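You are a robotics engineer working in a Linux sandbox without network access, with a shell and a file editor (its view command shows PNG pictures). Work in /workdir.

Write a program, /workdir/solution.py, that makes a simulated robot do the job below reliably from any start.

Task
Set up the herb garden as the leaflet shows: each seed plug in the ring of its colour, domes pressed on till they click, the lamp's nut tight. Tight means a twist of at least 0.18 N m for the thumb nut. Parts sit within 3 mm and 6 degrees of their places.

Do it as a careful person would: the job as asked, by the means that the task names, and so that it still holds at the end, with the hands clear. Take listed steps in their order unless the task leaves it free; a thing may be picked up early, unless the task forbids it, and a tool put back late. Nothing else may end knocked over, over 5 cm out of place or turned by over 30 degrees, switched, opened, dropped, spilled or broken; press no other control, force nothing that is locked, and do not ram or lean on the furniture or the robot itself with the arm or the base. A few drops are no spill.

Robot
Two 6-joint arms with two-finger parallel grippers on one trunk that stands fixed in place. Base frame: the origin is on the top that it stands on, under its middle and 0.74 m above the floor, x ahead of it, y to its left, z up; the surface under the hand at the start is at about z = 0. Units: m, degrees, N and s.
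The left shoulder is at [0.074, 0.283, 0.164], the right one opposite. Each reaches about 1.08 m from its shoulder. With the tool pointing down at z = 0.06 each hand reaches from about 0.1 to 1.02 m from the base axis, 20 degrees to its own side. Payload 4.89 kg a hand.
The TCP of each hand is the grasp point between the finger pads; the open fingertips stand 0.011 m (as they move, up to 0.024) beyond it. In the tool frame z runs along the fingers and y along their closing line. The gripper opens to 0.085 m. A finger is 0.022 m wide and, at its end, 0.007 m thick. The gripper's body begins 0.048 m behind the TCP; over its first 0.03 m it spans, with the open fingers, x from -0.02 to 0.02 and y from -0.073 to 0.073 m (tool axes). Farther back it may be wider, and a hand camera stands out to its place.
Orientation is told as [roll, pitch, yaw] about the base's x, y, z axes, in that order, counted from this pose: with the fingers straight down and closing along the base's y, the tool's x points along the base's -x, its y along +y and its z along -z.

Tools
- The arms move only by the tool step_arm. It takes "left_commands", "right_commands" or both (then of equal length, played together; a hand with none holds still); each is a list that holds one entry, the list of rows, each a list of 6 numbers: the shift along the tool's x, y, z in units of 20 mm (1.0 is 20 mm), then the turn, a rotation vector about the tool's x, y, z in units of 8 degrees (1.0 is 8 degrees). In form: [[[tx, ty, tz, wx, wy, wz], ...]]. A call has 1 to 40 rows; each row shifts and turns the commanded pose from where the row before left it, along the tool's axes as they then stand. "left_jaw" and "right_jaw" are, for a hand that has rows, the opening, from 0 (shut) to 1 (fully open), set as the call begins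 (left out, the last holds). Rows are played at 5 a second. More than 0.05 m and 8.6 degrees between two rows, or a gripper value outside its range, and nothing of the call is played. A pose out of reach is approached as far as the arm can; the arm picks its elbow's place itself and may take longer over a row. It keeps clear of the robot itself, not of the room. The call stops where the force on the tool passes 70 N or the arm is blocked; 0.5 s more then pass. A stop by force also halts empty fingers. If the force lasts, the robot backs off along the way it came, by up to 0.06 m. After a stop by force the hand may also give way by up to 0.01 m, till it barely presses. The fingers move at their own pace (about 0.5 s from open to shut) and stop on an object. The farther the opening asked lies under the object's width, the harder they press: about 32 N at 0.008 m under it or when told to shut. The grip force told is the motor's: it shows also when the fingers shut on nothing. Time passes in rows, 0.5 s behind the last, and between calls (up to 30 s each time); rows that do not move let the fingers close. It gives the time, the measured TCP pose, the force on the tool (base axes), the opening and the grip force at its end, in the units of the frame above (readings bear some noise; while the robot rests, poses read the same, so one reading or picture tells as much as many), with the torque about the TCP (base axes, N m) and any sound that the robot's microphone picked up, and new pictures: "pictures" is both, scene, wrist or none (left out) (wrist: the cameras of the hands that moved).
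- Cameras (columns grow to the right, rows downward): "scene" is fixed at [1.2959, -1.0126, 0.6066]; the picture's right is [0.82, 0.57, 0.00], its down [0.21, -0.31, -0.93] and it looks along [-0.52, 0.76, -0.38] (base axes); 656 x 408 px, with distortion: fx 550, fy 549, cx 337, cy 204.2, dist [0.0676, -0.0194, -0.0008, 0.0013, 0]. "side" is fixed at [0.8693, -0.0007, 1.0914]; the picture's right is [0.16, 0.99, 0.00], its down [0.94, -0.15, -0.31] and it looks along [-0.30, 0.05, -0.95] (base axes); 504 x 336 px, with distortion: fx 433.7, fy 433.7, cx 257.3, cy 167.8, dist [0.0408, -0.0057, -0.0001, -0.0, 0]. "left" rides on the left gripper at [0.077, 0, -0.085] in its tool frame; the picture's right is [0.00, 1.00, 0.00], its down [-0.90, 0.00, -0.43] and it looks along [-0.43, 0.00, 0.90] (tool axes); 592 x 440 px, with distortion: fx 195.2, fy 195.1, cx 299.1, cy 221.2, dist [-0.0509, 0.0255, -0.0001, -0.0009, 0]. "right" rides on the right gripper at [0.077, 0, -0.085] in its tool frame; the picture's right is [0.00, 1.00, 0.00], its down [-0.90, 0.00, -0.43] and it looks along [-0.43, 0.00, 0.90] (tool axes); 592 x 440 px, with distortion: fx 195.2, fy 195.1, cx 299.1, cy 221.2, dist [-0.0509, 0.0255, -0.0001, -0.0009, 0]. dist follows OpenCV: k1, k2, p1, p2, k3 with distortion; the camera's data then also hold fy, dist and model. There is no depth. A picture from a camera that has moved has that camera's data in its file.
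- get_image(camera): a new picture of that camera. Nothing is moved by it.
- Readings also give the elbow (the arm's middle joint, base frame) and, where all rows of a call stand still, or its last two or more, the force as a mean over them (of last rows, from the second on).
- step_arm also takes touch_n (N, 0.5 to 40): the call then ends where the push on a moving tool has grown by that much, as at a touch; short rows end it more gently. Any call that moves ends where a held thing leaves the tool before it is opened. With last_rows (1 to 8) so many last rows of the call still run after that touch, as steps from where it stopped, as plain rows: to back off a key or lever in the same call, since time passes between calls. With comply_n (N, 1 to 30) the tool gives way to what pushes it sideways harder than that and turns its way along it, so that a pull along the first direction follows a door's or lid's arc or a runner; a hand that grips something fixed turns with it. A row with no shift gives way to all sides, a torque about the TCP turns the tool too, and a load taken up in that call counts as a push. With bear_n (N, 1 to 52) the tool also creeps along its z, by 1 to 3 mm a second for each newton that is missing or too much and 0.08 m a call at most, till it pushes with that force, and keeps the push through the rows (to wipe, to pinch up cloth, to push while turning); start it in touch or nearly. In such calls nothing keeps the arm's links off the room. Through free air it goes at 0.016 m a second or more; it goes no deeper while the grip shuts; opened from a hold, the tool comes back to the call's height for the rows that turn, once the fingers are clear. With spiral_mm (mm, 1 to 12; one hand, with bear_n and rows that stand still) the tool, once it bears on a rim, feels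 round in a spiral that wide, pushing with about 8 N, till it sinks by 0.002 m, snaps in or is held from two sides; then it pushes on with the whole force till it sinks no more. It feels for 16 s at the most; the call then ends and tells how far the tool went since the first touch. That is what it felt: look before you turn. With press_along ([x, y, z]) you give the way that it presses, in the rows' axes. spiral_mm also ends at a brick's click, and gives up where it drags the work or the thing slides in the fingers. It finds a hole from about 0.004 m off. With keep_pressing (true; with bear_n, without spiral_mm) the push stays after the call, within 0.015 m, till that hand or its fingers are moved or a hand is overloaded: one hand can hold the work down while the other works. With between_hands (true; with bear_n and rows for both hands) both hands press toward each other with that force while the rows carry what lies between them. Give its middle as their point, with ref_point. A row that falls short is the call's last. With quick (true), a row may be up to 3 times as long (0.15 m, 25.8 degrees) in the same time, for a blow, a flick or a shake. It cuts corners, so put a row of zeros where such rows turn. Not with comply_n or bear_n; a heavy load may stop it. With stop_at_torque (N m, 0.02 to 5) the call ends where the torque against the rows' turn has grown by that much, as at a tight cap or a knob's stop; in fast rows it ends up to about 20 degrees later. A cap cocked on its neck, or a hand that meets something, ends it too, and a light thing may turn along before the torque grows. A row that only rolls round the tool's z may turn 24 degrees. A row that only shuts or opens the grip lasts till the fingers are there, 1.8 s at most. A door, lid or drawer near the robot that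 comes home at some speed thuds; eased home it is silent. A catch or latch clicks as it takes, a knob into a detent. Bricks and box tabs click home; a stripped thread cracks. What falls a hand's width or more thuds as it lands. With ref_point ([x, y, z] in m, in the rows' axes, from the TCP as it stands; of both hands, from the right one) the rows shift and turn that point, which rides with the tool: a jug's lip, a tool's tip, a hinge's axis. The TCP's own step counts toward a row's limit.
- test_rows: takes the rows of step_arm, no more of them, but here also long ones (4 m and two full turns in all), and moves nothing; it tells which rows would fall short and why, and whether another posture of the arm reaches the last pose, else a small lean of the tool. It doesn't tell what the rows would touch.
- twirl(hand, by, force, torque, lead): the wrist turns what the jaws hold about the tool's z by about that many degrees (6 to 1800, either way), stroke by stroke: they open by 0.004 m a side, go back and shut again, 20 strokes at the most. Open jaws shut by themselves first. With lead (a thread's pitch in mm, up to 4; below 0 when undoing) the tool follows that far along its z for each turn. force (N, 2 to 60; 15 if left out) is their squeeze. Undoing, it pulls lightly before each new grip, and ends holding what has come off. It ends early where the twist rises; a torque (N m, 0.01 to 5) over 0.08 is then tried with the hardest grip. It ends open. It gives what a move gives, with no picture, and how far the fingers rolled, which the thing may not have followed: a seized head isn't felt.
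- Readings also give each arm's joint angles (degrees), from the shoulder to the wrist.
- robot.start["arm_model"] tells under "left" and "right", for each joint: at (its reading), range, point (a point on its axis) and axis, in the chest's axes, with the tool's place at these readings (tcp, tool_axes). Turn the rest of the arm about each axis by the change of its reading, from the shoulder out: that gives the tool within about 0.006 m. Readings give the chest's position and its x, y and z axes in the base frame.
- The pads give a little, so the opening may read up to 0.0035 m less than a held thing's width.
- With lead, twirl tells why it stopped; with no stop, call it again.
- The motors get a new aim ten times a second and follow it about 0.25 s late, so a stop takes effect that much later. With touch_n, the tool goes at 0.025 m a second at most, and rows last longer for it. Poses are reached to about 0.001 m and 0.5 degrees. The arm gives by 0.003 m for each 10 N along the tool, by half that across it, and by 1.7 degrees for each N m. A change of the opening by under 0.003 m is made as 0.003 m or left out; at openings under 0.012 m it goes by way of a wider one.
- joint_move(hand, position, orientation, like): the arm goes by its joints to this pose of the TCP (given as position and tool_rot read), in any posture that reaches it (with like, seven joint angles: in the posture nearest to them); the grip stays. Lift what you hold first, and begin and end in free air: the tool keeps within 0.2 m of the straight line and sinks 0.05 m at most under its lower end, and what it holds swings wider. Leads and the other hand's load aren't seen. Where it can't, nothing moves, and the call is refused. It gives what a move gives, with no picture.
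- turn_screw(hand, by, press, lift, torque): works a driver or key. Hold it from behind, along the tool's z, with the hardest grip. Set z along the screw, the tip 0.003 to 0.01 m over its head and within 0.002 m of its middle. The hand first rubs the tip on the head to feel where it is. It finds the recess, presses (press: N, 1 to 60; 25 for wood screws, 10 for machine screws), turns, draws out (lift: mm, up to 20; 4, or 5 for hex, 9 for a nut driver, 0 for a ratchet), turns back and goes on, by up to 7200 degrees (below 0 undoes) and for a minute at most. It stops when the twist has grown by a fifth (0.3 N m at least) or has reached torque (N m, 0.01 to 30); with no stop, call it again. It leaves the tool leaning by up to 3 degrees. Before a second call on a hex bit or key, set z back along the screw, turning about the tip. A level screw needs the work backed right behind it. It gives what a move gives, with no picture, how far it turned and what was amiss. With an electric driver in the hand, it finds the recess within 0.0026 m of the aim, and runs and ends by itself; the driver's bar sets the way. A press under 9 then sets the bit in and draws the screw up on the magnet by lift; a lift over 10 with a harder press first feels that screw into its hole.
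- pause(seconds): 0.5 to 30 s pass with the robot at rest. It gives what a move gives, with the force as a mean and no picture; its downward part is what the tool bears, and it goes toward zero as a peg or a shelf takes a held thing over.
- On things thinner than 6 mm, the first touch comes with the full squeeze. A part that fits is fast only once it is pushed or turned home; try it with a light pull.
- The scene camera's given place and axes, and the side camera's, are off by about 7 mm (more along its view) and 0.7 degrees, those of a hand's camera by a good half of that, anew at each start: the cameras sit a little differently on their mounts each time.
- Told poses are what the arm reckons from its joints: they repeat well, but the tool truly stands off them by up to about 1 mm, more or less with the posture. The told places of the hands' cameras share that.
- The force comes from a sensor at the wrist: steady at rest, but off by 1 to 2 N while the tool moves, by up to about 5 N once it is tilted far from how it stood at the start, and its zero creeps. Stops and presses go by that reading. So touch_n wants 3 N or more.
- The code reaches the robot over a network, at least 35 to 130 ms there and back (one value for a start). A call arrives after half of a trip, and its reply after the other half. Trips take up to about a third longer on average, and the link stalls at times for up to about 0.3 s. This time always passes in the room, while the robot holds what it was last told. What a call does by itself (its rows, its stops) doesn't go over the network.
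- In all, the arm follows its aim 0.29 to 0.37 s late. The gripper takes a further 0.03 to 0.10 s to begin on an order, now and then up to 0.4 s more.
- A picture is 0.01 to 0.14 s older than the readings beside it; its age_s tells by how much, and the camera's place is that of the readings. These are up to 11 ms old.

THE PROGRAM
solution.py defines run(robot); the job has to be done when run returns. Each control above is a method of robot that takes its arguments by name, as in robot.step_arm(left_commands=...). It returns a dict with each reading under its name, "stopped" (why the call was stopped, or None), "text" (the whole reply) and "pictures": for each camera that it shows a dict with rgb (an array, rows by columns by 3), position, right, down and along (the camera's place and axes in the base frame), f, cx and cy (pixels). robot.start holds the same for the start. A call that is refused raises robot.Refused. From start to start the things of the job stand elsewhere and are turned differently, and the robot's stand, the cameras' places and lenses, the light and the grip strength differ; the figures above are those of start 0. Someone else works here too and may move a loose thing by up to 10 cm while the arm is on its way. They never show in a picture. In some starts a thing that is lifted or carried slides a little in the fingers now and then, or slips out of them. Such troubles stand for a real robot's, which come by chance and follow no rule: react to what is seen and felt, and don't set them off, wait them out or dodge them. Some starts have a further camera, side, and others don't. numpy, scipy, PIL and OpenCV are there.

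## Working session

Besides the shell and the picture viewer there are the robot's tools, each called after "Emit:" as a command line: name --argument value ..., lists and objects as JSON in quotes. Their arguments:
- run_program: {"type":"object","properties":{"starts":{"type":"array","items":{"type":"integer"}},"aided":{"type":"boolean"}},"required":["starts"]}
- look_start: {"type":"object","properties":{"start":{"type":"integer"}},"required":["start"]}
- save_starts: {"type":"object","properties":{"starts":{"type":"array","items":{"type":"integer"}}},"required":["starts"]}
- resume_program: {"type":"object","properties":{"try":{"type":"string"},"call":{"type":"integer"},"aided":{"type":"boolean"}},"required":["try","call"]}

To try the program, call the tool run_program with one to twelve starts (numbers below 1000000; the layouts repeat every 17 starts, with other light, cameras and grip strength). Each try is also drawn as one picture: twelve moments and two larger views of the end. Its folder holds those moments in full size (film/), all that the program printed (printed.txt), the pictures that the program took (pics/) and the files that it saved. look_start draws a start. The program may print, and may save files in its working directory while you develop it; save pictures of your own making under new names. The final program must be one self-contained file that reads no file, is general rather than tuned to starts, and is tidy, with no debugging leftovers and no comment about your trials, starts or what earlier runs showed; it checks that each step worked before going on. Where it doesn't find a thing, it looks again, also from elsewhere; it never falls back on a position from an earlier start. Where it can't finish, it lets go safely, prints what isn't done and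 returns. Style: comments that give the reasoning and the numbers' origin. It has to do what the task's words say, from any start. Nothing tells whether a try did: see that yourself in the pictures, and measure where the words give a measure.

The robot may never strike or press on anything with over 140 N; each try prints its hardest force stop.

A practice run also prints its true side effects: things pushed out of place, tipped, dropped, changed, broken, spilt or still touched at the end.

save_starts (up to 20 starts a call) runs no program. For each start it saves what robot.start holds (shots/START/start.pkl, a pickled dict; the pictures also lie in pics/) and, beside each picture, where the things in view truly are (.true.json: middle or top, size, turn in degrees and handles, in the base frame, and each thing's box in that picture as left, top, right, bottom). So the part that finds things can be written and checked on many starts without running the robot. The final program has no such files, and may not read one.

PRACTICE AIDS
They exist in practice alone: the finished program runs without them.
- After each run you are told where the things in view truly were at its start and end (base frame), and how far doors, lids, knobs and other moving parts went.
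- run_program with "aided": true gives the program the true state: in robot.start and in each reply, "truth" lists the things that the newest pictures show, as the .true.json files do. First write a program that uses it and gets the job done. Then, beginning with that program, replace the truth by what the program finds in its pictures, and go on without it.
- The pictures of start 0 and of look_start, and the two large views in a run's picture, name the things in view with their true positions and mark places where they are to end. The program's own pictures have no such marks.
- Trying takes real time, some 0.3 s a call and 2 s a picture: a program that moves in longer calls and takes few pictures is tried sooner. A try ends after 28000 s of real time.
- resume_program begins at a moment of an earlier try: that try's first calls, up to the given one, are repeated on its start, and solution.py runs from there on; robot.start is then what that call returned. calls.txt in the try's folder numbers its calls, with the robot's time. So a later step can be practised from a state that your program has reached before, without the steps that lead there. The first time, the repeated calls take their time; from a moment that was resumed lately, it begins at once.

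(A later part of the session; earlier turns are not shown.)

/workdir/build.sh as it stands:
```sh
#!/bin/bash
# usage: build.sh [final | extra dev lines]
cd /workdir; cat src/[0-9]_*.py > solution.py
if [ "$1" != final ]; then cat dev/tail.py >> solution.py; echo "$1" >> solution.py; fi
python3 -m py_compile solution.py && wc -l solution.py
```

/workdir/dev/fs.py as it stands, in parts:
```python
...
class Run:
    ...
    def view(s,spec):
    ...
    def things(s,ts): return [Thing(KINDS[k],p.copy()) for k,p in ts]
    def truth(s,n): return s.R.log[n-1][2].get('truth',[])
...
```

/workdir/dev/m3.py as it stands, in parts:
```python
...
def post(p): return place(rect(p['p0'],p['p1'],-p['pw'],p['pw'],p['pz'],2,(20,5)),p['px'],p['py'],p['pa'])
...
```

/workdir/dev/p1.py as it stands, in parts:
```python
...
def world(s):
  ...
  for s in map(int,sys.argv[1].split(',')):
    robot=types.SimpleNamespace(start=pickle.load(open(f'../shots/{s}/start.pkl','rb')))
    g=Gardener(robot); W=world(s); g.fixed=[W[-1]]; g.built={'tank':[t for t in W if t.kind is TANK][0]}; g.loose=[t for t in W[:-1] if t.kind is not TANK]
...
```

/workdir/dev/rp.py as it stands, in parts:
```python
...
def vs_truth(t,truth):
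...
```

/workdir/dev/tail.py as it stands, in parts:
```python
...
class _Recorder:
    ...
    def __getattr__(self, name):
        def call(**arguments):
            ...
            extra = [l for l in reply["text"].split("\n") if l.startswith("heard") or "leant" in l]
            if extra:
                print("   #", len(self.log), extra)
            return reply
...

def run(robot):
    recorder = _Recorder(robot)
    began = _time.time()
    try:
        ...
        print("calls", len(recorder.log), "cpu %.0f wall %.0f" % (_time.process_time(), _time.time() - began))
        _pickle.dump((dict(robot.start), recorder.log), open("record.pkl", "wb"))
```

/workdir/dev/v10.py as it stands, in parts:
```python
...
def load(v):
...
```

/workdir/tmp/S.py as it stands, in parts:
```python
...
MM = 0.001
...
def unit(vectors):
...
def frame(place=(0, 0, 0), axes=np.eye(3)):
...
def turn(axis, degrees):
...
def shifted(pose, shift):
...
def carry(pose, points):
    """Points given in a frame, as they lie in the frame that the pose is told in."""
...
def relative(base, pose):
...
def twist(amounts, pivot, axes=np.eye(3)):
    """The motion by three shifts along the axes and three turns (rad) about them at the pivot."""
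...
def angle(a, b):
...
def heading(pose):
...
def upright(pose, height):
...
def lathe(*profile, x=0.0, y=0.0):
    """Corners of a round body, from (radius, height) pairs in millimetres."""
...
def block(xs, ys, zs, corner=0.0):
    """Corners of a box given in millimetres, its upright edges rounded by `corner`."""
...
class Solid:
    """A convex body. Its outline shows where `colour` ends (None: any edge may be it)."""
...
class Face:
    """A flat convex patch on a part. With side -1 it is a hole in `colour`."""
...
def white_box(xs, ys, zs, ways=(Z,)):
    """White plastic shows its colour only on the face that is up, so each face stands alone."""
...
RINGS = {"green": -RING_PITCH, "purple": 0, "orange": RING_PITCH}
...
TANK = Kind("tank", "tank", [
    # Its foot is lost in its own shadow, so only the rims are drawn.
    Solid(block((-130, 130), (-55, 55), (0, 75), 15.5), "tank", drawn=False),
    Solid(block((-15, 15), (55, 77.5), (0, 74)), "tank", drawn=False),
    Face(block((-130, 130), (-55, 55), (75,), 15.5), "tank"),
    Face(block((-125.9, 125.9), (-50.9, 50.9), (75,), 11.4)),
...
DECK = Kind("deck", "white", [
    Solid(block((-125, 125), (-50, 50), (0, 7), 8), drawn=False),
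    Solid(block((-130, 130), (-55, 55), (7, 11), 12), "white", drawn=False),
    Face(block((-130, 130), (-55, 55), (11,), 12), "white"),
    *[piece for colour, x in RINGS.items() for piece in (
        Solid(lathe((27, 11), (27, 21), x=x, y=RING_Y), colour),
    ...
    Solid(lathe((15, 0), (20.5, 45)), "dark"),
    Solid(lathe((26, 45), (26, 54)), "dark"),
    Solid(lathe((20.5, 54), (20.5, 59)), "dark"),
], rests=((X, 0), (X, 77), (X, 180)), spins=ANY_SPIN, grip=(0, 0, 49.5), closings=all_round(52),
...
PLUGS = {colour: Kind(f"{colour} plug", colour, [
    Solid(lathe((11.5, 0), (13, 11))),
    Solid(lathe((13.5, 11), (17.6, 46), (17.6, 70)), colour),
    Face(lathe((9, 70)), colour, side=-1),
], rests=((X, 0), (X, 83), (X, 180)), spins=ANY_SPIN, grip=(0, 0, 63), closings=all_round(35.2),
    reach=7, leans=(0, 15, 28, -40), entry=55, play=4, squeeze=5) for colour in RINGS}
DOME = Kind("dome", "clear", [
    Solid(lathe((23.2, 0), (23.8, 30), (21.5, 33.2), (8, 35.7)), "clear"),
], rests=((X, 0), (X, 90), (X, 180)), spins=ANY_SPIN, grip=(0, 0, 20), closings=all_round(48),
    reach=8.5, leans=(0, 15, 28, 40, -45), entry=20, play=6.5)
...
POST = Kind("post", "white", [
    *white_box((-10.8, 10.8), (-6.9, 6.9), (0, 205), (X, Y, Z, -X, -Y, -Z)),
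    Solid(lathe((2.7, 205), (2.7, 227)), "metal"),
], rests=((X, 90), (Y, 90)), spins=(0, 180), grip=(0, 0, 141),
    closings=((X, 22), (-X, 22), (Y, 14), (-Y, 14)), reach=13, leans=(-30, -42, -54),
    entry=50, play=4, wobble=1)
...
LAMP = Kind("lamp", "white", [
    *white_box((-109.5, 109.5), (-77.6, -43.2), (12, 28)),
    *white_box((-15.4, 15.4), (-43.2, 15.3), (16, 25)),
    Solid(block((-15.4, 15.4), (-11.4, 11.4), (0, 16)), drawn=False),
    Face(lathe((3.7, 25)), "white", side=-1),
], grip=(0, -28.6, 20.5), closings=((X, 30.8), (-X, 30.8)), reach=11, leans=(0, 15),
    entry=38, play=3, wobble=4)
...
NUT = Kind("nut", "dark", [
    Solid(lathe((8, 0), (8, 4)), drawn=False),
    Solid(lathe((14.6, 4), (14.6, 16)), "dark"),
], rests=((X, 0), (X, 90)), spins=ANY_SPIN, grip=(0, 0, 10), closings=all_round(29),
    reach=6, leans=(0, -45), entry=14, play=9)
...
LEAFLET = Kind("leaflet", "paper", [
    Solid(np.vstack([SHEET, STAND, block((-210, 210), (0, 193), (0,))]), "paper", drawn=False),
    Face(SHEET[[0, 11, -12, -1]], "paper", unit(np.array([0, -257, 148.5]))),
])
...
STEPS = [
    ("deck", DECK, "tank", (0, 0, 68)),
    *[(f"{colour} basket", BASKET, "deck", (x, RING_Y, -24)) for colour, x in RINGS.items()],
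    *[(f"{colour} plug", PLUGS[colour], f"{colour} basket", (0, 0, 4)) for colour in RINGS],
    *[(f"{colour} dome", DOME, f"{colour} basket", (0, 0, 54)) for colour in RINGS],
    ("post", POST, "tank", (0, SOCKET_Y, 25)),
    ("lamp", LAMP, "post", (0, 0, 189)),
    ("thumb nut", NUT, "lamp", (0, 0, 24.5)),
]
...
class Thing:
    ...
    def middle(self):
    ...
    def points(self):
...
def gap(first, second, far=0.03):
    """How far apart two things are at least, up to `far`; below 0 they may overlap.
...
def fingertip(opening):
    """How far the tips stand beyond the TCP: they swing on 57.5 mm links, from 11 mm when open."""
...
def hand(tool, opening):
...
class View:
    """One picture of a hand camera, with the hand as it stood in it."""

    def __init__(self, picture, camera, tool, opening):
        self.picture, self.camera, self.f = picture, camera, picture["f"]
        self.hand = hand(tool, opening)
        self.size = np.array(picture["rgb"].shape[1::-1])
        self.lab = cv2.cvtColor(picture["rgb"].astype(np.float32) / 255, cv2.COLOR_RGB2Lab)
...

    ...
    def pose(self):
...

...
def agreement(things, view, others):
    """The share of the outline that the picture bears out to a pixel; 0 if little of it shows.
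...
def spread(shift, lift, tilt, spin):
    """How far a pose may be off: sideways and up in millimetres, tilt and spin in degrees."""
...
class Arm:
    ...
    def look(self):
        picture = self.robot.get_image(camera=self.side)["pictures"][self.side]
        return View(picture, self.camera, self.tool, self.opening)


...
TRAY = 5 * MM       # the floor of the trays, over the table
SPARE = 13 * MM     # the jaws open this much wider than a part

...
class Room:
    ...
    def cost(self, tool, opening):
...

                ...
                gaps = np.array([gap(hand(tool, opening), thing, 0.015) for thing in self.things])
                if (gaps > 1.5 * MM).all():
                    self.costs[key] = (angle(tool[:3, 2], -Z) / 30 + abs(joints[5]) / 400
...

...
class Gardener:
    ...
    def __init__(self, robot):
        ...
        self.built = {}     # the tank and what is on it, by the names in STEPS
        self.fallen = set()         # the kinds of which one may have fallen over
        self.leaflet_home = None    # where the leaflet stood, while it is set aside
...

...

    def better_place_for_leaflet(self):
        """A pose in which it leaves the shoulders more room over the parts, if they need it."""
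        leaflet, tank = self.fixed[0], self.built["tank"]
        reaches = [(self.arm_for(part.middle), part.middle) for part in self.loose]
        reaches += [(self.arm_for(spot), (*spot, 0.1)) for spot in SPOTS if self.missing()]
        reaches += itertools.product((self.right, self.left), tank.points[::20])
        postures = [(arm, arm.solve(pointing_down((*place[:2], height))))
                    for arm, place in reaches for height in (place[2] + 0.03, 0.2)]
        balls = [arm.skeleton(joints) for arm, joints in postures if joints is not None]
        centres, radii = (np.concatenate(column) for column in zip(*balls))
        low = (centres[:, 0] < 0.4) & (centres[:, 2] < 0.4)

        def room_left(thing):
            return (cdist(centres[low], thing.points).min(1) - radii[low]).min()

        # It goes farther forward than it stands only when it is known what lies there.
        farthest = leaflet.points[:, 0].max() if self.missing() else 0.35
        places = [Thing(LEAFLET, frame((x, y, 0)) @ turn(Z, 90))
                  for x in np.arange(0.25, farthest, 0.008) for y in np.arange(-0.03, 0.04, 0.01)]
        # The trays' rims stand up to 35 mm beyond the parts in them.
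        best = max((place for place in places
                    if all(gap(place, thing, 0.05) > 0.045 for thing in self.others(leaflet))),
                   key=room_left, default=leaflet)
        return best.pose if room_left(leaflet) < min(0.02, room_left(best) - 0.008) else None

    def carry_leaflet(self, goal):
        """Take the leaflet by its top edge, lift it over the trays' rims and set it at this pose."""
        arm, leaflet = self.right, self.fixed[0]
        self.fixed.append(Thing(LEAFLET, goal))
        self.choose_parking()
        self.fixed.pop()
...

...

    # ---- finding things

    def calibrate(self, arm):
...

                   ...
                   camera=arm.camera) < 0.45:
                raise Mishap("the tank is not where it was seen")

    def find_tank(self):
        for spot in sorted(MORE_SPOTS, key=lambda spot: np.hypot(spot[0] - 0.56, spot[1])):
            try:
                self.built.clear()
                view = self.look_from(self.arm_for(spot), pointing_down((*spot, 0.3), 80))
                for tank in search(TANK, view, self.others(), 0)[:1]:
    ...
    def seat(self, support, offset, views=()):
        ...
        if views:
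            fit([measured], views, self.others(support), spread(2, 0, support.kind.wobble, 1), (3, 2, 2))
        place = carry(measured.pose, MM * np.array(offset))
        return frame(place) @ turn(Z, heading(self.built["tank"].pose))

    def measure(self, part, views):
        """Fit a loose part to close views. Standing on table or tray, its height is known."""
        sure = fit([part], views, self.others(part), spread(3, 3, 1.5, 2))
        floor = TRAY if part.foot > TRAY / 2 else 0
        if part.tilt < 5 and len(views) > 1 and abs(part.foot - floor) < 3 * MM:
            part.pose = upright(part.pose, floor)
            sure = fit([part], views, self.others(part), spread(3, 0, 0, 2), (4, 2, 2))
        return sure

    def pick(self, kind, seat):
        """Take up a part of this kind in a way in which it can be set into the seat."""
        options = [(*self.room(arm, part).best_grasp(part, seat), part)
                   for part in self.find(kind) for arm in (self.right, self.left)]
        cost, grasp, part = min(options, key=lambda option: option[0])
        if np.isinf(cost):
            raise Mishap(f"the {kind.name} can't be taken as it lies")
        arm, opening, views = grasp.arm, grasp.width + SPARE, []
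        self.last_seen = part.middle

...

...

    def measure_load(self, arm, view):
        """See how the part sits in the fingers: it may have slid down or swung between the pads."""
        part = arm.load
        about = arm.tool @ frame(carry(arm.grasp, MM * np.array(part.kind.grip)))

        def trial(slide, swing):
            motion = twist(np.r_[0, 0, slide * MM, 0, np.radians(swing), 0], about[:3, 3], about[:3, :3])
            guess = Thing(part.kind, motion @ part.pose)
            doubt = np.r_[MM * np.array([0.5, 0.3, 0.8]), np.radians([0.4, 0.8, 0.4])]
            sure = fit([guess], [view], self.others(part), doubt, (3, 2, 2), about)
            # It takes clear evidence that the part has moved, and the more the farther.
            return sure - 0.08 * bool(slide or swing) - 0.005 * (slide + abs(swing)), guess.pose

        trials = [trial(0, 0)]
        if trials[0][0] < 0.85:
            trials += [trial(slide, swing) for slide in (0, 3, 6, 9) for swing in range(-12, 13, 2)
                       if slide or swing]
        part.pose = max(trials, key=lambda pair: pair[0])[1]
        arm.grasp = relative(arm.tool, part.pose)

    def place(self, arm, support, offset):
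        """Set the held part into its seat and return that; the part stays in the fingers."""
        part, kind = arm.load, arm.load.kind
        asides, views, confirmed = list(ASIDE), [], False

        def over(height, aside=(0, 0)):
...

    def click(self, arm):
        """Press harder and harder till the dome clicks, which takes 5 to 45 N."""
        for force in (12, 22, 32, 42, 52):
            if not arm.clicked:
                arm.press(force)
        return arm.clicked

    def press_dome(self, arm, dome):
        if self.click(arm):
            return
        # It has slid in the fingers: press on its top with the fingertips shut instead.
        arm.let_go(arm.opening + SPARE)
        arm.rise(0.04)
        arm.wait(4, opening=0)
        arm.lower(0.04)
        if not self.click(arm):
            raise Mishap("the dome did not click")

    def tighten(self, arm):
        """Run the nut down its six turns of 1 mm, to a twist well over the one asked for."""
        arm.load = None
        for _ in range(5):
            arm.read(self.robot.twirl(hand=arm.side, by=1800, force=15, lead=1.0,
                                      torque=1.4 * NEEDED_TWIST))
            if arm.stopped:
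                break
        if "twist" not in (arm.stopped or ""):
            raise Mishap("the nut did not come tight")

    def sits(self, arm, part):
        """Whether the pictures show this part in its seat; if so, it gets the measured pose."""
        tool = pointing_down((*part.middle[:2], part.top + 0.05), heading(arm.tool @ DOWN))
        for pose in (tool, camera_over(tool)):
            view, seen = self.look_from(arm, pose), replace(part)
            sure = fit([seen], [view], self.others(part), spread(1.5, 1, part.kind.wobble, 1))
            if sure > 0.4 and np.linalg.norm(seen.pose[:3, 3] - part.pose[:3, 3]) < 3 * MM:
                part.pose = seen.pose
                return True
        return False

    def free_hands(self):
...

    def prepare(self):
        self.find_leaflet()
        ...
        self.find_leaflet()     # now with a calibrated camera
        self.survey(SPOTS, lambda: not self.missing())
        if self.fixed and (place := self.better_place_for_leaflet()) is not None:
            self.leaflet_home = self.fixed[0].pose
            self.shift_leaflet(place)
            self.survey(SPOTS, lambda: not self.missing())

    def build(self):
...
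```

View /workdir/tmp/a.png

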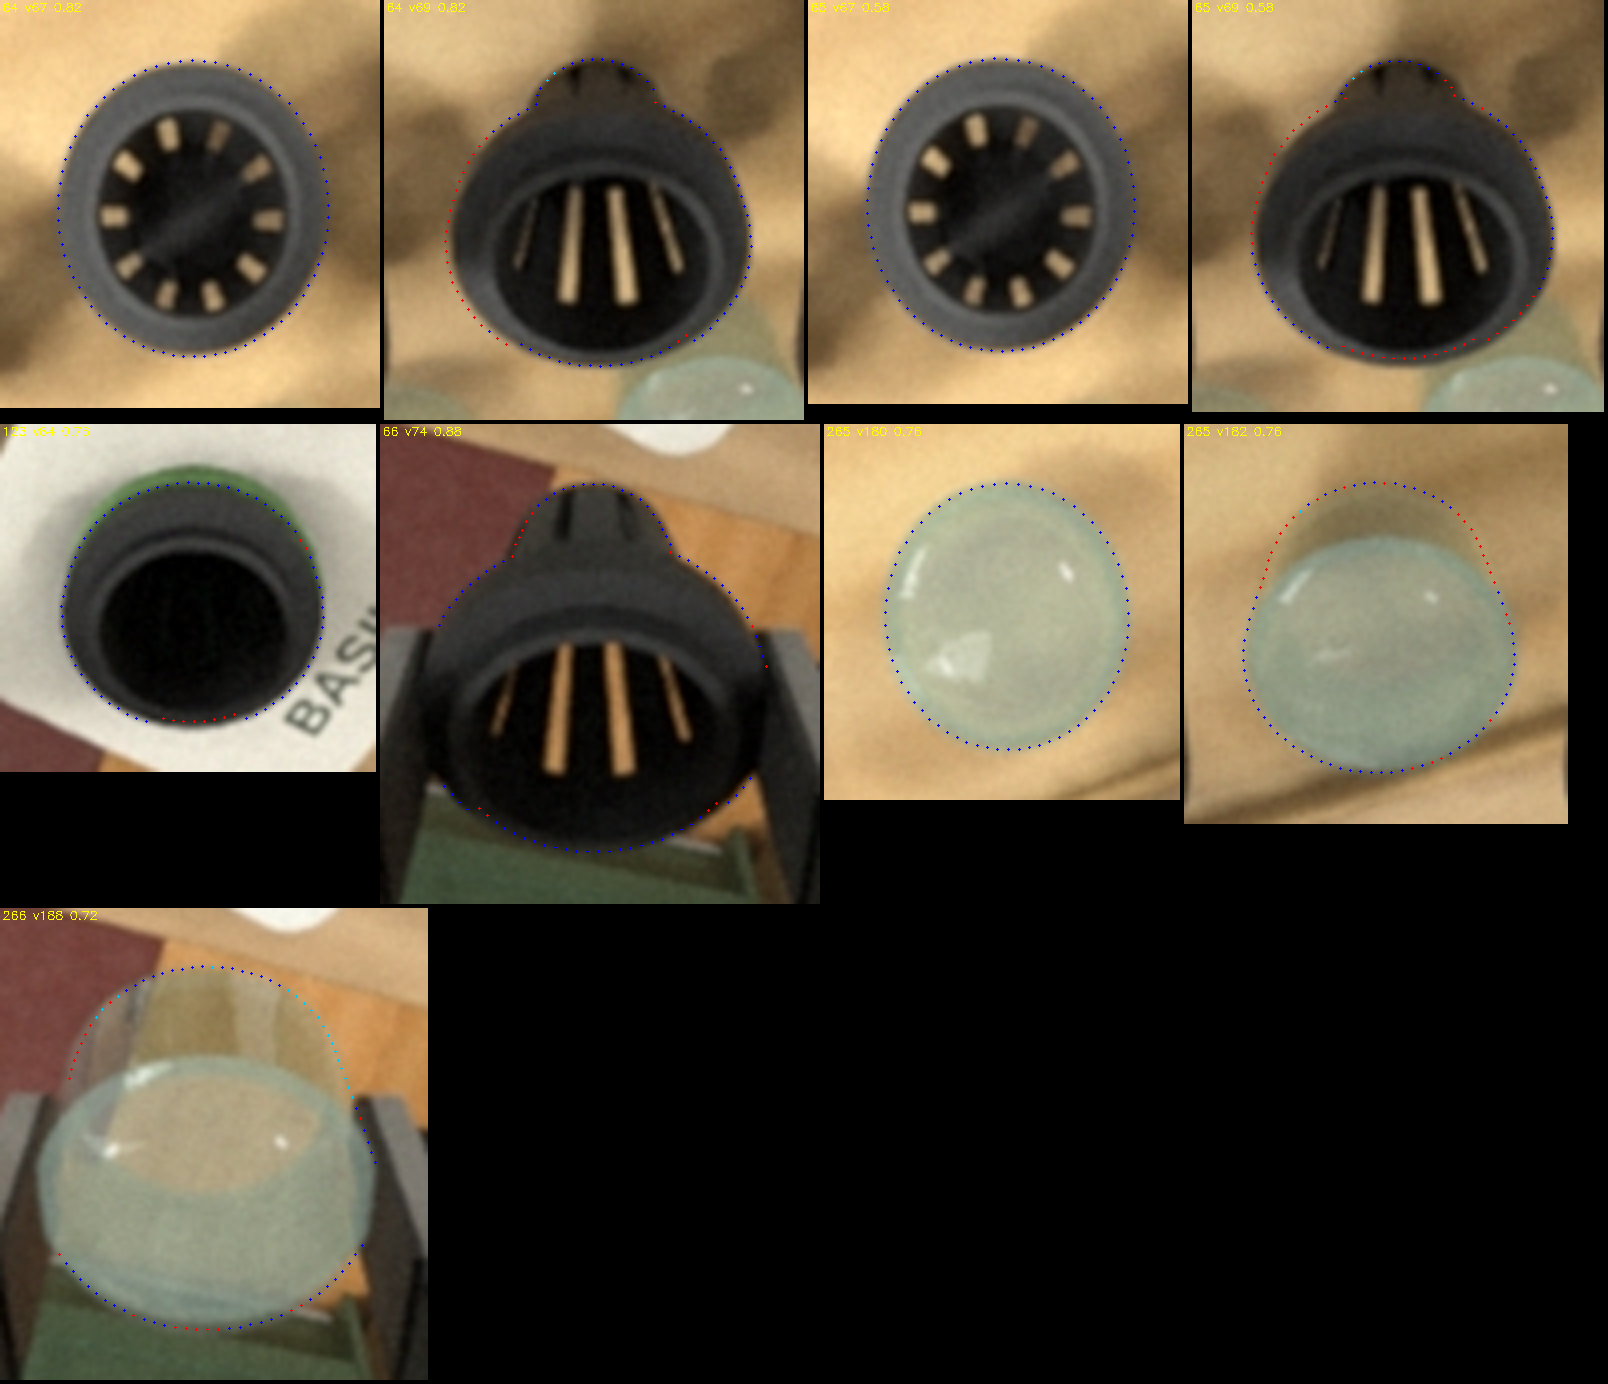

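```bash
cd /workdir; cat > dev/ed.py <<'E'
def sub(p,old,new):
    s=open(p).read(); assert s.count(old)==1,(p,old[:60],s.count(old)); open(p,'w').write(s.replace(old,new))
def between(p,a,b,new):
    s=open(p).read(); assert s.count(a)==1,(a,s.count(a)); i=s.index(a); j=s.index(b,i) if b else len(s); open(p,'w').write(s[:i]+new+s[j:])
SH,V,A,P,T=['/workdir/src/%s.py'%n for n in('1_shapes','2_vision','3_arm','4_plan','5_task')]
E
cd dev; python3 - <<'E'
from ed import *
between(SH,'    *white_box((-109.5','], grip=(0, -28.6','''    *white_box((-109.5, 109.5), (-77.2, -42.2), (12, 26.8)),
    *white_box((-15.5, 15.5), (-42.2, 15.2), (16, 23.8)),
    Solid(block((-15.5, 15.5), (-11.4, 11.4), (0, 16)), drawn=False),
    Face(lathe((3.4, 23.8)), "white", side=-1),
''')
sub(SH,'grip=(0, -28.6, 20.5)','grip=(0, -28.2, 20)')
sub(SH,'''    Solid(lathe((26, 45), (26, 54)), "dark"),
    Solid(lathe((20.5, 54), (20.5, 59)), "dark"),''','''    Solid(lathe((25.8, 45), (25.8, 54)), "dark"),
    Solid(lathe((21, 54), (21, 60)), "dark"),''')
sub(SH,'("thumb nut", NUT, "lamp", (0, 0, 24.5))','("thumb nut", NUT, "post", (0, 0, 213))')
sub(P,'SPARE = 13 * MM ','SPARE = 10 * MM ')
sub(P,'(gaps > 1.5 * MM)','(gaps > MM)')
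sub(V,'''    """One picture of a hand camera, with the hand as it stood in it."""

    def __init__(self, picture, camera, tool, opening):
        self.picture, self.camera, self.f = picture, camera, picture["f"]
        self.hand = hand(tool, opening)
''','''    """One picture of a hand camera, with the hand and its load as they stood in it."""

    def __init__(self, picture, camera, tool, opening, load=None):
        self.picture, self.camera, self.f = picture, camera, picture["f"]
        self.hand, self.load = hand(tool, opening), load and replace(load)
''')
sub(A,'return View(picture, self.camera, self.tool, self.opening)','return View(picture, self.camera, self.tool, self.opening, self.load)')
E
cat > q6.py <<'E'
from fs import *
for s in (0,1,4,5,13,12,2,3):
    r=Run('013_start%d'%s); out=[]
    F=[f for f in r.fits if f['who']=='calibrate']
    for f in (F[0],F[3]):
        t=r.things(f['after'])[0]; fl=Thing(TANK,t.pose@turn(Z,180)); vs=[r.view(v) for v in f['views']]
        fit([fl],vs,[],spread(15,0,0,3)); out.append('%s vs %s'%([int(100*agreement([t],v,[])) for v in vs],[int(100*agreement([fl],v,[])) for v in vs]))
    print(s,out)
    for f in r.fits:
        k=f['after'][0][0]
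        if k=='lamp' and f['who']=='seat':
            O=r.things(f['others']); post=[t for t in O if t.kind is POST][0]; O=[t for t in O if t is not post]+r.things(f['before']); vs=[r.view(v) for v in f['views']]
            O[-1].pose=post.pose@frame((0,0,.189))@turn(Z,heading(O[-1].pose)-heading(post.pose)); p0=carry(post.pose,(0,0,.213))
            sure=fit([post],vs,O,spread(2,0,1,1),(3,2,2)); tr=[t for t in r.R.log[-2][2]['truth'] if 'nut' in t['name']] or [t for l in r.R.log[::-1] for t in l[2].get('truth',[]) if 'nut' in t['name']]
            print('   nut seat: by post %.2f'%sure,((carry(post.pose,(0,0,.213))-tr[0]['centre'])*1000).round(1)[:2],'before',((p0-tr[0]['centre'])*1000).round(1)[:2],'by lamp',((carry(f['after'][0][1],(0,0,.0245))-tr[0]['centre'])*1000).round(1)[:2])
        if k=='lamp' and f['who'] in('sits','measure') and f['doubt'][2]>1e-5 or k=='basket' and f['who']=='measure' and len(f['views'])>1 and s==1:
            t=r.things(f['before'])[0]; sure=fit([t],[r.view(v) for v in f['views']],r.things(f['others']),f['doubt']); print('   ',f['who'],k,'%.2f (was %.2f) tilt %.1f'%(sure,f['sure'],t.tilt),vs_truth(t,r.truth(f['n'])))
E
python3 q6.py
```

```text
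0 ['[81] vs [70]', '[89, 88, 92, 92] vs [69, 70, 69, 68]']
    measure lamp 0.99 (was 1.00) tilt 0.3  err [-0.2, 0.1, -1.9] true yaw 89 tilt 0
    measure lamp 0.93 (was 0.74) tilt 0.4  err [-0.2, -0.0, -1.7] true yaw 89 tilt 0
    sits lamp 0.86 (was 0.81) tilt 5.3  err [-0.2, 1.0, 0.5] true yaw 7 tilt 4
   nut seat: by post 0.36 [0.2 2.1] before [-0.1  3.4] by lamp [ 0.6 -0.3]
   nut seat: by post 0.00 [-2.  2.] before [-1.2  3.4] by lamp [ 0.5 -0.6]
1 ['[81] vs [74]', '[98, 90, 81, 84] vs [74, 66, 58, 62]']
    measure basket 0.88 (was 0.82) tilt 1.4  err [-0.2, -0.9, 1.5] true yaw 96 tilt 0
    measure basket 0.72 (was 0.58) tilt 0.0  err [0.3, -1.3, 0.0] true yaw 96 tilt 0
    measure basket 0.87 (was 0.78) tilt 1.5  err [0.3, -1.2, 1.3] true yaw 96 tilt 0
    measure basket 0.63 (was 0.52) tilt 0.0  err [0.5, -1.9, 0.0] true yaw 96 tilt 0
    measure basket 0.93 (was 0.82) tilt 1.9  err [0.2, -0.9, 1.2] true yaw 96 tilt 0
    measure basket 0.81 (was 0.66) tilt 0.0  err [1.0, -1.1, 0.0] true yaw 96 tilt 0
    measure lamp 0.99 (was 1.00) tilt 0.2  err [0.5, -0.7, -0.9] true yaw 91 tilt 0
    measure lamp 0.92 (was 0.72) tilt 0.6  err [0.5, -0.5, -0.8] true yaw 91 tilt 0
    sits lamp 0.94 (was 0.93) tilt 4.5  err [0.4, -0.1, 0.4] true yaw 166 tilt 4
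   nut seat: by post 0.13 [ 0.3 -3.9] before [ 0.1 -3.8] by lamp [1.2 0.3]
   nut seat: by post 0.00 [ 2.2 -2.5] before [ 0.7 -3.7] by lamp [1.1 0.2]
4 ['[68] vs [76]', '[99, 96, 93, 78] vs [76, 77, 66, 66]']
    measure lamp 0.99 (was 0.99) tilt 0.5  err [-0.5, 0.2, -1.3] true yaw 88 tilt 0
    measure lamp 0.89 (was 0.71) tilt 0.7  err [-0.5, 0.3, -1.0] true yaw 88 tilt 0
    sits lamp 0.90 (was 0.91) tilt 4.2  err [-0.1, -1.8, 0.8] true yaw -158 tilt 4
   nut seat: by post 0.46 [ 2.1 -4.3] before [ 1.7 -3.8] by lamp [-0.7  1. ]
   nut seat: by post 0.00 [ 2.9 -2.2] before [ 1.9 -3.4] by lamp [-0.5  0.3]
5 ['[70] vs [73]', '[90, 94, 93, 93] vs [72, 68, 74, 68]']
    measure lamp 0.99 (was 1.00) tilt 0.3  err [0.5, 1.2, -1.0] true yaw 90 tilt 0
    measure lamp 0.95 (was 0.62) tilt 0.0  err [0.5, 0.4, -0.7] true yaw 90 tilt 0
    measure lamp 0.99 (was 1.00) tilt 0.4  err [0.8, 0.7, -1.0] true yaw 90 tilt 0
    measure lamp 0.99 (was 0.76) tilt 0.3  err [0.8, 0.3, -0.9] true yaw 90 tilt 0
    sits lamp 0.86 (was 0.87) tilt 4.3  err [0.9, 1.0, 0.4] true yaw 7 tilt 4
   nut seat: by post 0.31 [0.2 2.7] before [-0.1  3. ] by lamp [ 2.5 -0.4]
   nut seat: by post 0.00 [-0.9  2.5] before [-1.2  2.2] by lamp [ 2.3 -0.4]
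13 ['[68] vs [73]', '[89, 94, 88, 79] vs [73, 68, 68, 57]']
    measure lamp 0.99 (was 1.00) tilt 0.3  err [0.1, -0.5, -1.7] true yaw 93 tilt 0
    measure lamp 0.93 (was 0.66) tilt 0.9  err [0.1, 0.0, -1.1] true yaw 93 tilt 0
    sits lamp 0.89 (was 0.87) tilt 5.0  err [0.5, 0.4, 0.8] true yaw -36 tilt 4
   nut seat: by post 0.62 [0. 0.] before [2.  1.6] by lamp [-0.8 -1.3]
   nut seat: by post 0.00 [ 2.1 -0. ] before [2.5 2.1] by lamp [-0.6 -0.7]
12 ['[62] vs [72]', '[90, 91, 91, 98] vs [71, 69, 72, 76]']
2 ['[66] vs [72]', '[84, 92, 94, 90] vs [71, 67, 74, 68]']
3 ['[93] vs [75]', '[99, 80, 83, 96] vs [75, 65, 77, 73]']
```

```bash
cd /workdir/dev; python3 - <<'E'
from ed import *
sub(SH,'("thumb nut", NUT, "post", (0, 0, 213))','("thumb nut", NUT, "lamp", (0, 0, 24))')
sub(T,'''        self.fallen = set()  ''','''        self.laid_out = []          # the parts where they were found, which marks the trays
        self.fallen = set()  ''')
between(T,'    def better_place_for_leaflet(','    def carry_leaflet(','''    def better_place_for_leaflet(self):
        """A pose in which it leaves the shoulders more room over the parts, if they need it."""
        leaflet, tank = self.fixed[0], self.built["tank"]
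        tools = [min((part.pose @ hold for hold, _ in holds(part)), key=lambda tool: tool[2, 2],
                     default=pointing_down(part.middle)) for part in self.loose]
        tools += [pointing_down((*spot, 0.24)) for spot in SPOTS if self.missing()]
        reaches = [(self.arm_for(tool[:3, 3]), tool) for tool in tools]
        reaches += [(arm, pointing_down((*point[:2], 0.1))) for point in tank.points[::20]
                    for arm in (self.right, self.left)]
        balls = [arm.skeleton(joints) for arm, tool in reaches for up in (0, 0.1)
                 if (joints := arm.solve(shifted(tool, up * Z))) is not None]
        centres, radii = (np.concatenate(column) for column in zip(*balls))
        low = (centres[:, 0] < 0.4) & (centres[:, 2] < 0.4)

        def room_left(thing):
            # Over 4 cm is as good as any, and of such places the nearest is the best.
            room = (cdist(centres[low], thing.points).min(1) - radii[low]).min()
            return min(room, 0.04) - 0.01 * np.linalg.norm(thing.middle - leaflet.middle)

        # It goes farther forward than it stands only when it is known what lies there.
        farthest = leaflet.points[:, 0].max() if self.missing() else 0.35
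        places = [Thing(LEAFLET, frame((x, y, 0)) @ turn(Z, 90))
                  for x in np.arange(0.25, farthest, 0.008) for y in np.arange(-0.08, 0.09, 0.01)]
        # The trays' rims stand up to 35 mm beyond the parts in them.
        taken = self.others(leaflet) + self.laid_out
        best = next((place for place in sorted(places, key=room_left, reverse=True)
                     if all(gap(place, thing, 0.05) > 0.045 for thing in taken)), leaflet)
        return best.pose if room_left(leaflet) < min(0.02, room_left(best) - 0.006) else None

''')
sub(T,'''    # ---- finding things
''','''    def make_room(self):
        if self.fixed and (place := self.better_place_for_leaflet()) is not None:
            if self.leaflet_home is None:
                self.leaflet_home = self.fixed[0].pose
            self.shift_leaflet(place)

    # ---- finding things
''')
sub(T,'''                raise Mishap("the tank is not where it was seen")
''','''                raise Mishap("the tank is not where it was seen")
        # Only the socket tells its back from its front.
        about = Thing(TANK, tank.pose @ turn(Z, 180))
        if sum(agreement([about], view, []) - agreement([tank], view, []) for view in views) > 0:
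            tank.pose = about.pose
            fit([tank], views, self.others(tank), spread(3, 0, 0, 1), camera=arm.camera)
''')
sub(T,'''        self.survey(SPOTS, lambda: not self.missing())
        if self.fixed and (place := self.better_place_for_leaflet()) is not None:
            self.leaflet_home = self.fixed[0].pose
            self.shift_leaflet(place)
            self.survey(SPOTS, lambda: not self.missing())
''','''        # The leaflet may bar some views at first.
        for _ in range(2):
            self.survey(SPOTS, lambda: not self.missing())
            self.laid_out = [replace(part) for part in self.loose]
            self.make_room()
''')
sub(T,'''        if np.isinf(cost):
            raise Mishap(f"the {kind.name} can't be taken as it lies")''','''        if np.isinf(cost):
            self.make_room()
            raise Mishap(f"the {kind.name} can't be taken as it lies")''')
sub(T,'''            fit([measured], views, self.others(support), spread(2, 0, support.kind.wobble, 1), (3, 2, 2))
''','''            others = self.others(support) + [view.load for view in views]
            fit([measured], views, others, spread(2, 0, support.kind.wobble, 1), (3, 2, 2))
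''')
between(T,'    def measure(self','    def pick(','''    def measure(self, part, views):
        """Fit a loose part to close views. If it stands on tray or table, its height is known."""
        sure = fit([part], views, self.others(part), spread(3, 3, 1.5, 2))
        for floor in (TRAY, 0):
            if part.tilt < 5 and len(views) > 1 and abs(part.foot - floor) < 2.5 * MM:
                level = Thing(part.kind, upright(part.pose, floor))
                if fit([level], views, self.others(part), spread(3, 0, 0, 2), (4, 2, 2)) > sure - 0.2:
                    part.pose = level.pose
                break
        return sure

''')
between(T,'    def measure_load(','    def place(','''    def measure_load(self, arm, view):
        """See how the part sits in the fingers: it may have slid or swung between the pads."""
        part = arm.load
        about = arm.tool @ frame(carry(arm.grasp, MM * np.array(part.kind.grip)))
        doubt = np.r_[MM * np.array([0.5, 0.3, 0.8]), np.radians([0.4, 0.8, 0.4])]

        def trial(slide, swing):
            amounts = np.r_[MM * slide, 0, np.radians(swing), 0]
            guess = Thing(part.kind, twist(amounts, about[:3, 3], about[:3, :3]) @ part.pose)
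            sure = fit([guess], [view], self.others(part), doubt, (3, 2, 2), about)
            # It takes clear evidence that the part has moved, and the more the farther.
            moved = np.linalg.norm(slide) + abs(swing)
            return sure - 0.08 * bool(moved) - 0.005 * moved, guess.pose

        trials = [trial(0 * Z, 0)]
        if trials[0][0] < 0.85:
            # It slides the way its weight pulls, as the hand stands now or stood before.
            down = unit(-arm.tool[2, :3] * (1, 0, 1))
            ways = [down] if angle(down, Z) < 20 else [down, Z]
            slides = [0 * Z] + [far * way for far in (3, 6, 9) for way in ways]
            trials += [trial(slide, swing) for slide in slides for swing in range(-12, 13, 2)]
        part.pose = max(trials, key=lambda pair: pair[0])[1]
        arm.grasp = relative(arm.tool, part.pose)

''')
between(T,'    def click(','    def prepare(','''    def click(self, arm):
        """Press harder and harder till the dome clicks, which takes 5 to 45 N."""
        for force in (12, 22, 32, 42, 52):
            if not arm.clicked:
                arm.press(force)

    def touch_top(self, arm, part):
        """Set the shut fingertips on the part's top; return how far that is above its place."""
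        tool = pointing_down((*part.middle[:2], part.top + fingertip(0)), heading(arm.tool @ DOWN))
        self.travel(arm, shifted(tool, 0.025 * Z))
        arm.wait(4, opening=0)
        arm.lower(0.03)
        if not arm.stopped:
            raise Mishap(f"the {part.kind.name} is not to be felt")
        arm.press(3)
        return arm.tool[2, 3] - tool[2, 3]

    def press_dome(self, arm, dome):
        """Press it by its top, should it not have clicked while it was held."""
        if not arm.clicked:
            self.touch_top(arm, dome)
            self.click(arm)
        if not arm.clicked:
            raise Mishap("the dome did not click")

    def twirl(self, arm, degrees):
        """Turn the nut on its thread of 1 mm; True once the twist is well over the one asked for."""
        arm.load = None
        arm.read(self.robot.twirl(hand=arm.side, by=degrees, force=15, lead=float(np.sign(degrees)),
                                  torque=1.4 * NEEDED_TWIST))
        return "twist" in (arm.stopped or "")

    def tighten(self, arm, nut):
        """Run the nut down its six turns, and feel that it is the lamp that stopped it."""
        for _ in range(3):
            tight = any(self.twirl(arm, 1800) for _ in range(5))
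            grip = arm.tool
            over = self.touch_top(arm, nut)
            if tight and over < 2 * MM:
                return
            # It sits askew on the thread or hasn't caught: take it anew, and back a turn first.
            arm.rise(0.02)
            arm.wait(4, opening=nut.kind.closings[0][1] * MM + SPARE)
            arm.settle(pointing_down((*nut.middle[:2], grip[2, 3]), heading(grip @ DOWN)))
            self.twirl(arm, -360)
        raise Mishap("the nut did not come tight")

    def sits(self, arm, part, least=0.4):
        """Whether the pictures show this part in its seat; if so, it gets the measured pose."""
        tool = pointing_down((*part.middle[:2], part.top + 0.05), heading(arm.tool @ DOWN))
        for pose in (tool, camera_over(tool)):
            view, seen = self.look_from(arm, pose, max(arm.opening, 0.04)), replace(part)
            sure = fit([seen], [view], self.others(part), spread(1.5, 1, part.kind.wobble, 1))
            if sure > least and np.linalg.norm(seen.pose[:3, 3] - part.pose[:3, 3]) < 3 * MM:
                part.pose = seen.pose
                return True
        return False

    def free_hands(self):
        """After a mishap: set down what is held where it came from, open, and look for what fell."""
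        for arm in (self.right, self.left):
            part = arm.load
            if part and not arm.empty:
                tool = self.taken_from @ np.linalg.inv(arm.grasp)
                self.travel(arm, self.room(arm).near(tool, arm.opening))
                arm.follow(line(arm.aim, shifted(tool, 0.015 * Z)))
                arm.lower(0.025)
                arm.let_go(arm.opening + SPARE)
            elif part:
                arm.let_go(0.085)
                self.loose.remove(part)
                self.last_seen = part.middle
                self.fallen.add(part.kind)
                self.look_around(part.middle)

    def mount(self, name, kind, support, offset):
        arm = self.pick(kind, self.seat(support, offset))
        part, arm.clicked = arm.load, False
        seat = self.place(arm, support, offset)
        if kind is DOME:
            self.click(arm)
        if kind is NUT:
            arm.load = None
        else:
            arm.let_go(arm.opening + SPARE)
        part.pose = seat
        self.loose.remove(part)
        self.built[name] = part
        try:
            if kind is NUT:
                self.tighten(arm, part)
            if not self.sits(arm, part):
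                raise Mishap(f"the {name} is not to be seen in its seat")
            if kind is DOME:
                self.press_dome(arm, part)
        except Mishap:
            del self.built[name]
            raise

''')
s=open('tail.py').read()
s=s.replace('''def run(robot):
    recorder = _Recorder(robot)
''','''_FITS, _fit, _look = [], fit, Arm.look


def fit(things, views, others, doubt, *a, **k):
    import sys
    who, T = sys._getframe(1).f_code.co_name, lambda ts: [(t.kind.name, t.pose) for t in ts]
    before = T(things)
    sure = _fit(things, views, others, doubt, *a, **k)
    if who != "search":
        _FITS.append(dict(who=who, n=len(_recorder.log), before=before, after=T(things), others=T(others), doubt=doubt, a=a,
                          sure=sure, views=[(v.n, v.hand.pose, v.opening_, v.camera.mount) for v in views]))
    return sure


def _tagged(self):
    view = _look(self)
    view.n, view.opening_ = len(_recorder.log), self.opening
    return view


Arm.look = _tagged
_print = print


def print(*words):
    _print("[%d]" % len(_recorder.log), *words) if not str(words[0]).startswith("Done") else _DONE.append(len(_recorder.log))


_DONE = []


def run(robot):
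    global _recorder
    recorder = _recorder = _Recorder(robot)
''').replace('''            if extra:
''','''            if extra and extra != ["heard: snap"]:
''').replace('''        _pickle.dump((dict''','''        print("steps ended at", _DONE)
        _pickle.dump(_FITS, open("fits.pkl", "wb"))
        _pickle.dump((dict''')
open('tail.py','w').write(s)
E
cd ..; ./build.sh "TRIES = 3"; cd dev; cat > q7.py <<'E'
from p1 import *
for s in range(17):
    robot=types.SimpleNamespace(start=pickle.load(open(f'../shots/{s}/start.pkl','rb'))); g=Gardener(robot); W=world(s); g.fixed=[W[-1]]; g.built={'tank':[t for t in W if t.kind is TANK][0]}; g.loose=[t for t in W[:-1] if t.kind is not TANK]
    miss=g.missing(); g.missing=lambda:[]
    g.laid_out=[replace(t) for t in g.loose]; t0=time.time(); p=g.better_place_for_leaflet(); dt=time.time()-t0
    if p is not None: g.fixed=[Thing(LEAFLET,p)]
    g.choose_parking(); out=[]
    for name,kind,sup,off in STEPS:
        seat=g.seat(g.built[sup],off); P=[t for t in g.loose if t.kind is kind]
        if not P: g.built[name]=Thing(kind,seat); continue
        part=min(P,key=lambda t:t.middle[1])
        if kind in(POST,LAMP,DECK,NUT) or name.startswith('green') and kind is not PLUGS['green']:
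            arm=g.arm_for(part.middle); room=g.room(arm,part); cost,gr=room.best_grasp(part,seat)
            if gr is None: out.append(name+' NONE')
            else:
                tool=part.pose@gr.hold; c2,spin=room.best_seat(kind,gr.hold,seat,gr.width+SPARE,tool); t2=seat@turn(Z,spin)@gr.hold
                out.append('%s c%.1f t%d L%d/%d'%(name[-4:],cost,angle(tool[:3,2],-Z),room.for_links(arm.solve(tool))*1000,room.for_links(arm.solve(t2))*1000))
        part.pose=seat; g.loose.remove(part); g.built[name]=part
    print(s,None if p is None else p[:2,3].round(3),'%.1fs'%dt,len(miss),' | '.join(out))
E
python3 q7.py
```

```text
1681 solution.py
0 [ 0.33 -0.01] 0.4s 0 deck c1.7 t0 L70/97 | sket c1.4 t0 L45/108 | dome c0.7 t0 L37/103 | post c5.8 t36 L34/90 | lamp c1.3 t0 L79/87 |  nut c0.3 t0 L53/103
1 [0.346 0.02 ] 0.4s 0 deck c1.0 t0 L52/118 | sket c1.7 t0 L46/92 | dome c0.9 t0 L53/98 | post c7.5 t36 L42/78 | lamp c2.1 t0 L95/87 |  nut c0.7 t0 L42/103
2 None 0.4s 0 deck c2.5 t0 L21/109 | sket c2.8 t0 L18/108 | dome c2.0 t0 L19/104 | post c7.7 t36 L18/44 | lamp c1.9 t0 L69/87 |  nut c1.2 t0 L23/103
3 [0.346 0.02 ] 0.4s 0 deck c1.0 t0 L49/122 | sket c1.7 t0 L43/108 | dome c1.0 t0 L48/104 | post c8.1 t48 L37/7 | lamp c1.7 t0 L84/87 |  nut c0.6 t0 L44/103
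4 None 0.4s 0 deck c1.2 t0 L72/123 | sket c1.7 t0 L54/102 | dome c1.0 t0 L58/103 | post c7.2 t36 L35/71 | lamp c2.1 t0 L82/79 |  nut c0.5 t0 L52/66
5 [ 0.338 -0.04 ] 0.4s 0 deck c1.6 t0 L27/90 | sket c3.1 t0 L16/108 | dome c2.2 t0 L18/103 | post c6.2 t36 L70/112 | lamp c1.7 t0 L118/87 |  nut c0.6 t0 L81/103
6 [0.33 0.01] 0.4s 0 deck c1.3 t0 L52/106 | sket c1.5 t0 L36/79 | dome c0.8 t0 L42/85 | post c7.1 t36 L37/84 | lamp c2.1 t0 L83/86 |  nut c0.4 t0 L38/93
7 [ 0.346 -0.04 ] 0.4s 0 deck c1.3 t0 L48/91 | sket c1.6 t0 L30/108 | dome c1.7 t0 L22/103 | post c6.3 t36 L79/116 | lamp c1.8 t0 L91/86 |  nut c0.7 t0 L86/103
8 [0.346 0.01 ] 0.4s 0 deck c1.1 t0 L55/107 | sket c1.7 t0 L40/80 | dome c1.0 t0 L45/85 | post c7.4 t36 L49/77 | lamp c2.2 t0 L97/87 |  nut c0.6 t0 L49/88
9 [ 0.322 -0.01 ] 0.4s 0 deck c1.3 t0 L62/94 | sket c1.4 t0 L38/68 | dome c0.7 t0 L33/73 | post c6.0 t36 L33/66 | lamp c1.7 t0 L79/87 |  nut c0.4 t0 L49/103
10 [ 0.346 -0.07 ] 0.4s 0 deck c1.5 t0 L29/88 | sket c3.4 t0 L12/108 | dome c4.7 t15 L7/101 | post c6.4 t36 L79/118 | lamp c1.8 t0 L116/87 |  nut c0.7 t0 L111/103
11 [0.338 0.02 ] 0.4s 0 deck c1.2 t0 L49/112 | sket c1.7 t0 L39/89 | dome c1.0 t0 L43/94 | post c7.2 t36 L37/82 | lamp c2.2 t0 L88/87 |  nut c0.5 t0 L39/78
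12 [0.298 0.01 ] 0.4s 0 deck c1.5 t0 L30/90 | sket c3.0 t15 L28/103 | dome c2.0 t15 L30/102 | post c8.0 t36 L11/66 | lamp c1.7 t0 L71/87 |  nut c0.9 t0 L25/103
13 [ 0.298 -0.   ] 0.4s 0 deck c2.6 t12 L29/81 | sket c3.7 t15 L21/103 | dome c2.3 t15 L27/101 | post NONE | lamp c1.7 t0 L67/87 |  nut c0.3 t0 L30/89
14 [ 0.346 -0.   ] 0.4s 0 deck c2.0 t0 L86/104 | sket c1.4 t0 L61/108 | dome c0.7 t0 L54/103 | post c6.2 t36 L42/35 | lamp c1.7 t0 L94/86 |  nut c0.3 t0 L55/103
15 [ 0.338 -0.01 ] 0.4s 0 deck c1.3 t0 L71/100 | sket c1.4 t0 L49/102 | dome c0.7 t0 L40/104 | post c7.3 t36 L34/29 | lamp c1.2 t0 L74/87 |  nut c0.1 t0 L57/103
16 [0.338 0.01 ] 0.4s 0 deck c1.4 t0 L47/109 | sket c1.6 t0 L35/108 | dome c0.9 t0 L41/104 | post c6.1 t36 L44/85 | lamp c1.6 t0 L82/87 |  nut c0.5 t0 L45/103
```

```bash
cd /workdir/dev; python3 - <<'E'
from ed import *
sub(T,'''        reaches += [(arm, pointing_down((*point[:2], 0.1))) for point in tank.points[::20]
                    for arm in (self.right, self.left)]
''','''        reaches += [(arm, pointing_down(carry(tank.pose, MM * np.array([x, 0, 125]))))
                    for x in RINGS.values() for arm in (self.right, self.left)]
''')
s=open('q7.py').read()
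s=s.replace("            if gr is None: out.append(name+' NONE')\n            else:","""            if gr is None:
                p2=g.better_place_for_leaflet(); out.append(name+' NONE -> %s'%(None if p2 is None else p2[:2,3].round(3)))
                if p2 is not None: g.fixed=[Thing(LEAFLET,p2)]; g.choose_parking(); room=g.room(arm,part); cost,gr=room.best_grasp(part,seat)
            if gr:""")
open('q7.py','w').write(s)
E
python3 q7.py
```

```text
0 [ 0.33 -0.01] 0.4s 0 deck c1.7 t0 L70/97 | sket c1.4 t0 L45/108 | dome c0.7 t0 L37/103 | post c5.8 t36 L34/90 | lamp c1.3 t0 L79/87 |  nut c0.3 t0 L53/103
1 [0.346 0.01 ] 0.4s 0 deck c1.0 t0 L48/113 | sket c1.7 t0 L41/87 | dome c0.9 t0 L49/92 | post c7.5 t36 L49/80 | lamp c2.1 t0 L95/87 |  nut c0.7 t0 L48/103
2 None 0.5s 0 deck c2.5 t0 L21/109 | sket c2.8 t0 L18/108 | dome c2.0 t0 L19/104 | post c7.7 t36 L18/44 | lamp c1.9 t0 L69/87 |  nut c1.2 t0 L23/103
3 [0.346 0.02 ] 0.4s 0 deck c1.0 t0 L49/122 | sket c1.7 t0 L43/108 | dome c1.0 t0 L48/104 | post c8.1 t48 L37/7 | lamp c1.7 t0 L84/87 |  nut c0.6 t0 L44/103
4 None 0.4s 0 deck c1.2 t0 L72/123 | sket c1.7 t0 L54/102 | dome c1.0 t0 L58/103 | post c7.2 t36 L35/71 | lamp c2.1 t0 L82/79 |  nut c0.5 t0 L52/66
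5 [0.338 0.02 ] 0.4s 0 deck c1.4 t0 L43/113 | sket c1.7 t0 L37/108 | dome c1.0 t0 L42/103 | post c6.2 t36 L35/84 | lamp c1.7 t0 L87/87 |  nut c0.6 t0 L34/103
6 [0.33 0.01] 0.4s 0 deck c1.3 t0 L52/106 | sket c1.5 t0 L36/79 | dome c0.8 t0 L42/85 | post c7.1 t36 L37/84 | lamp c2.1 t0 L83/86 |  nut c0.4 t0 L38/93
7 [0.346 0.01 ] 0.4s 0 deck c1.3 t0 L58/107 | sket c1.6 t0 L41/108 | dome c1.0 t0 L46/103 | post c6.3 t36 L50/91 | lamp c1.8 t0 L83/86 |  nut c0.7 t0 L50/103
8 [0.346 0.01 ] 0.4s 0 deck c1.1 t0 L55/107 | sket c1.7 t0 L40/80 | dome c1.0 t0 L45/85 | post c7.4 t36 L49/77 | lamp c2.2 t0 L97/87 |  nut c0.6 t0 L49/88
9 [ 0.322 -0.01 ] 0.4s 0 deck c1.3 t0 L62/94 | sket c1.4 t0 L38/68 | dome c0.7 t0 L33/73 | post c6.0 t36 L33/66 | lamp c1.7 t0 L79/87 |  nut c0.4 t0 L49/103
10 [0.346 0.01 ] 0.4s 0 deck c1.4 t0 L55/107 | sket c1.7 t0 L40/108 | dome c1.0 t0 L45/103 | post c6.4 t36 L48/72 | lamp c1.8 t0 L91/87 |  nut c0.7 t0 L48/103
11 [0.338 0.02 ] 0.4s 0 deck c1.2 t0 L49/112 | sket c1.7 t0 L39/89 | dome c1.0 t0 L43/94 | post c7.2 t36 L37/82 | lamp c2.2 t0 L88/87 |  nut c0.5 t0 L39/78
12 [0.298 0.01 ] 0.4s 0 deck c1.5 t0 L30/90 | sket c3.0 t15 L28/103 | dome c2.0 t15 L30/102 | post c8.0 t36 L11/66 | lamp c1.7 t0 L71/87 |  nut c0.9 t0 L25/103
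13 [ 0.298 -0.   ] 0.4s 0 deck c2.6 t12 L29/81 | sket c3.7 t15 L21/103 | dome c2.3 t15 L27/101 | post NONE -> [ 0.29 -0.06] | post c6.4 t36 L42/79 | lamp c1.7 t0 L82/87 |  nut c0.3 t0 L54/103
14 [ 0.346 -0.   ] 0.4s 0 deck c2.0 t0 L86/104 | sket c1.4 t0 L61/108 | dome c0.7 t0 L54/103 | post c6.2 t36 L42/35 | lamp c1.7 t0 L94/86 |  nut c0.3 t0 L55/103
15 [ 0.338 -0.01 ] 0.4s 0 deck c1.3 t0 L71/100 | sket c1.4 t0 L49/102 | dome c0.7 t0 L40/104 | post c7.3 t36 L34/29 | lamp c1.2 t0 L74/87 |  nut c0.1 t0 L57/103
16 [0.338 0.02 ] 0.4s 0 deck c1.4 t0 L51/114 | sket c1.6 t0 L40/108 | dome c0.9 t0 L45/104 | post c6.1 t36 L37/81 | lamp c1.6 t0 L80/87 |  nut c0.5 t0 L38/103
```

```bash
cd /workdir; ./build.sh "TRIES = 4"
```

```text
1681 solution.py
```

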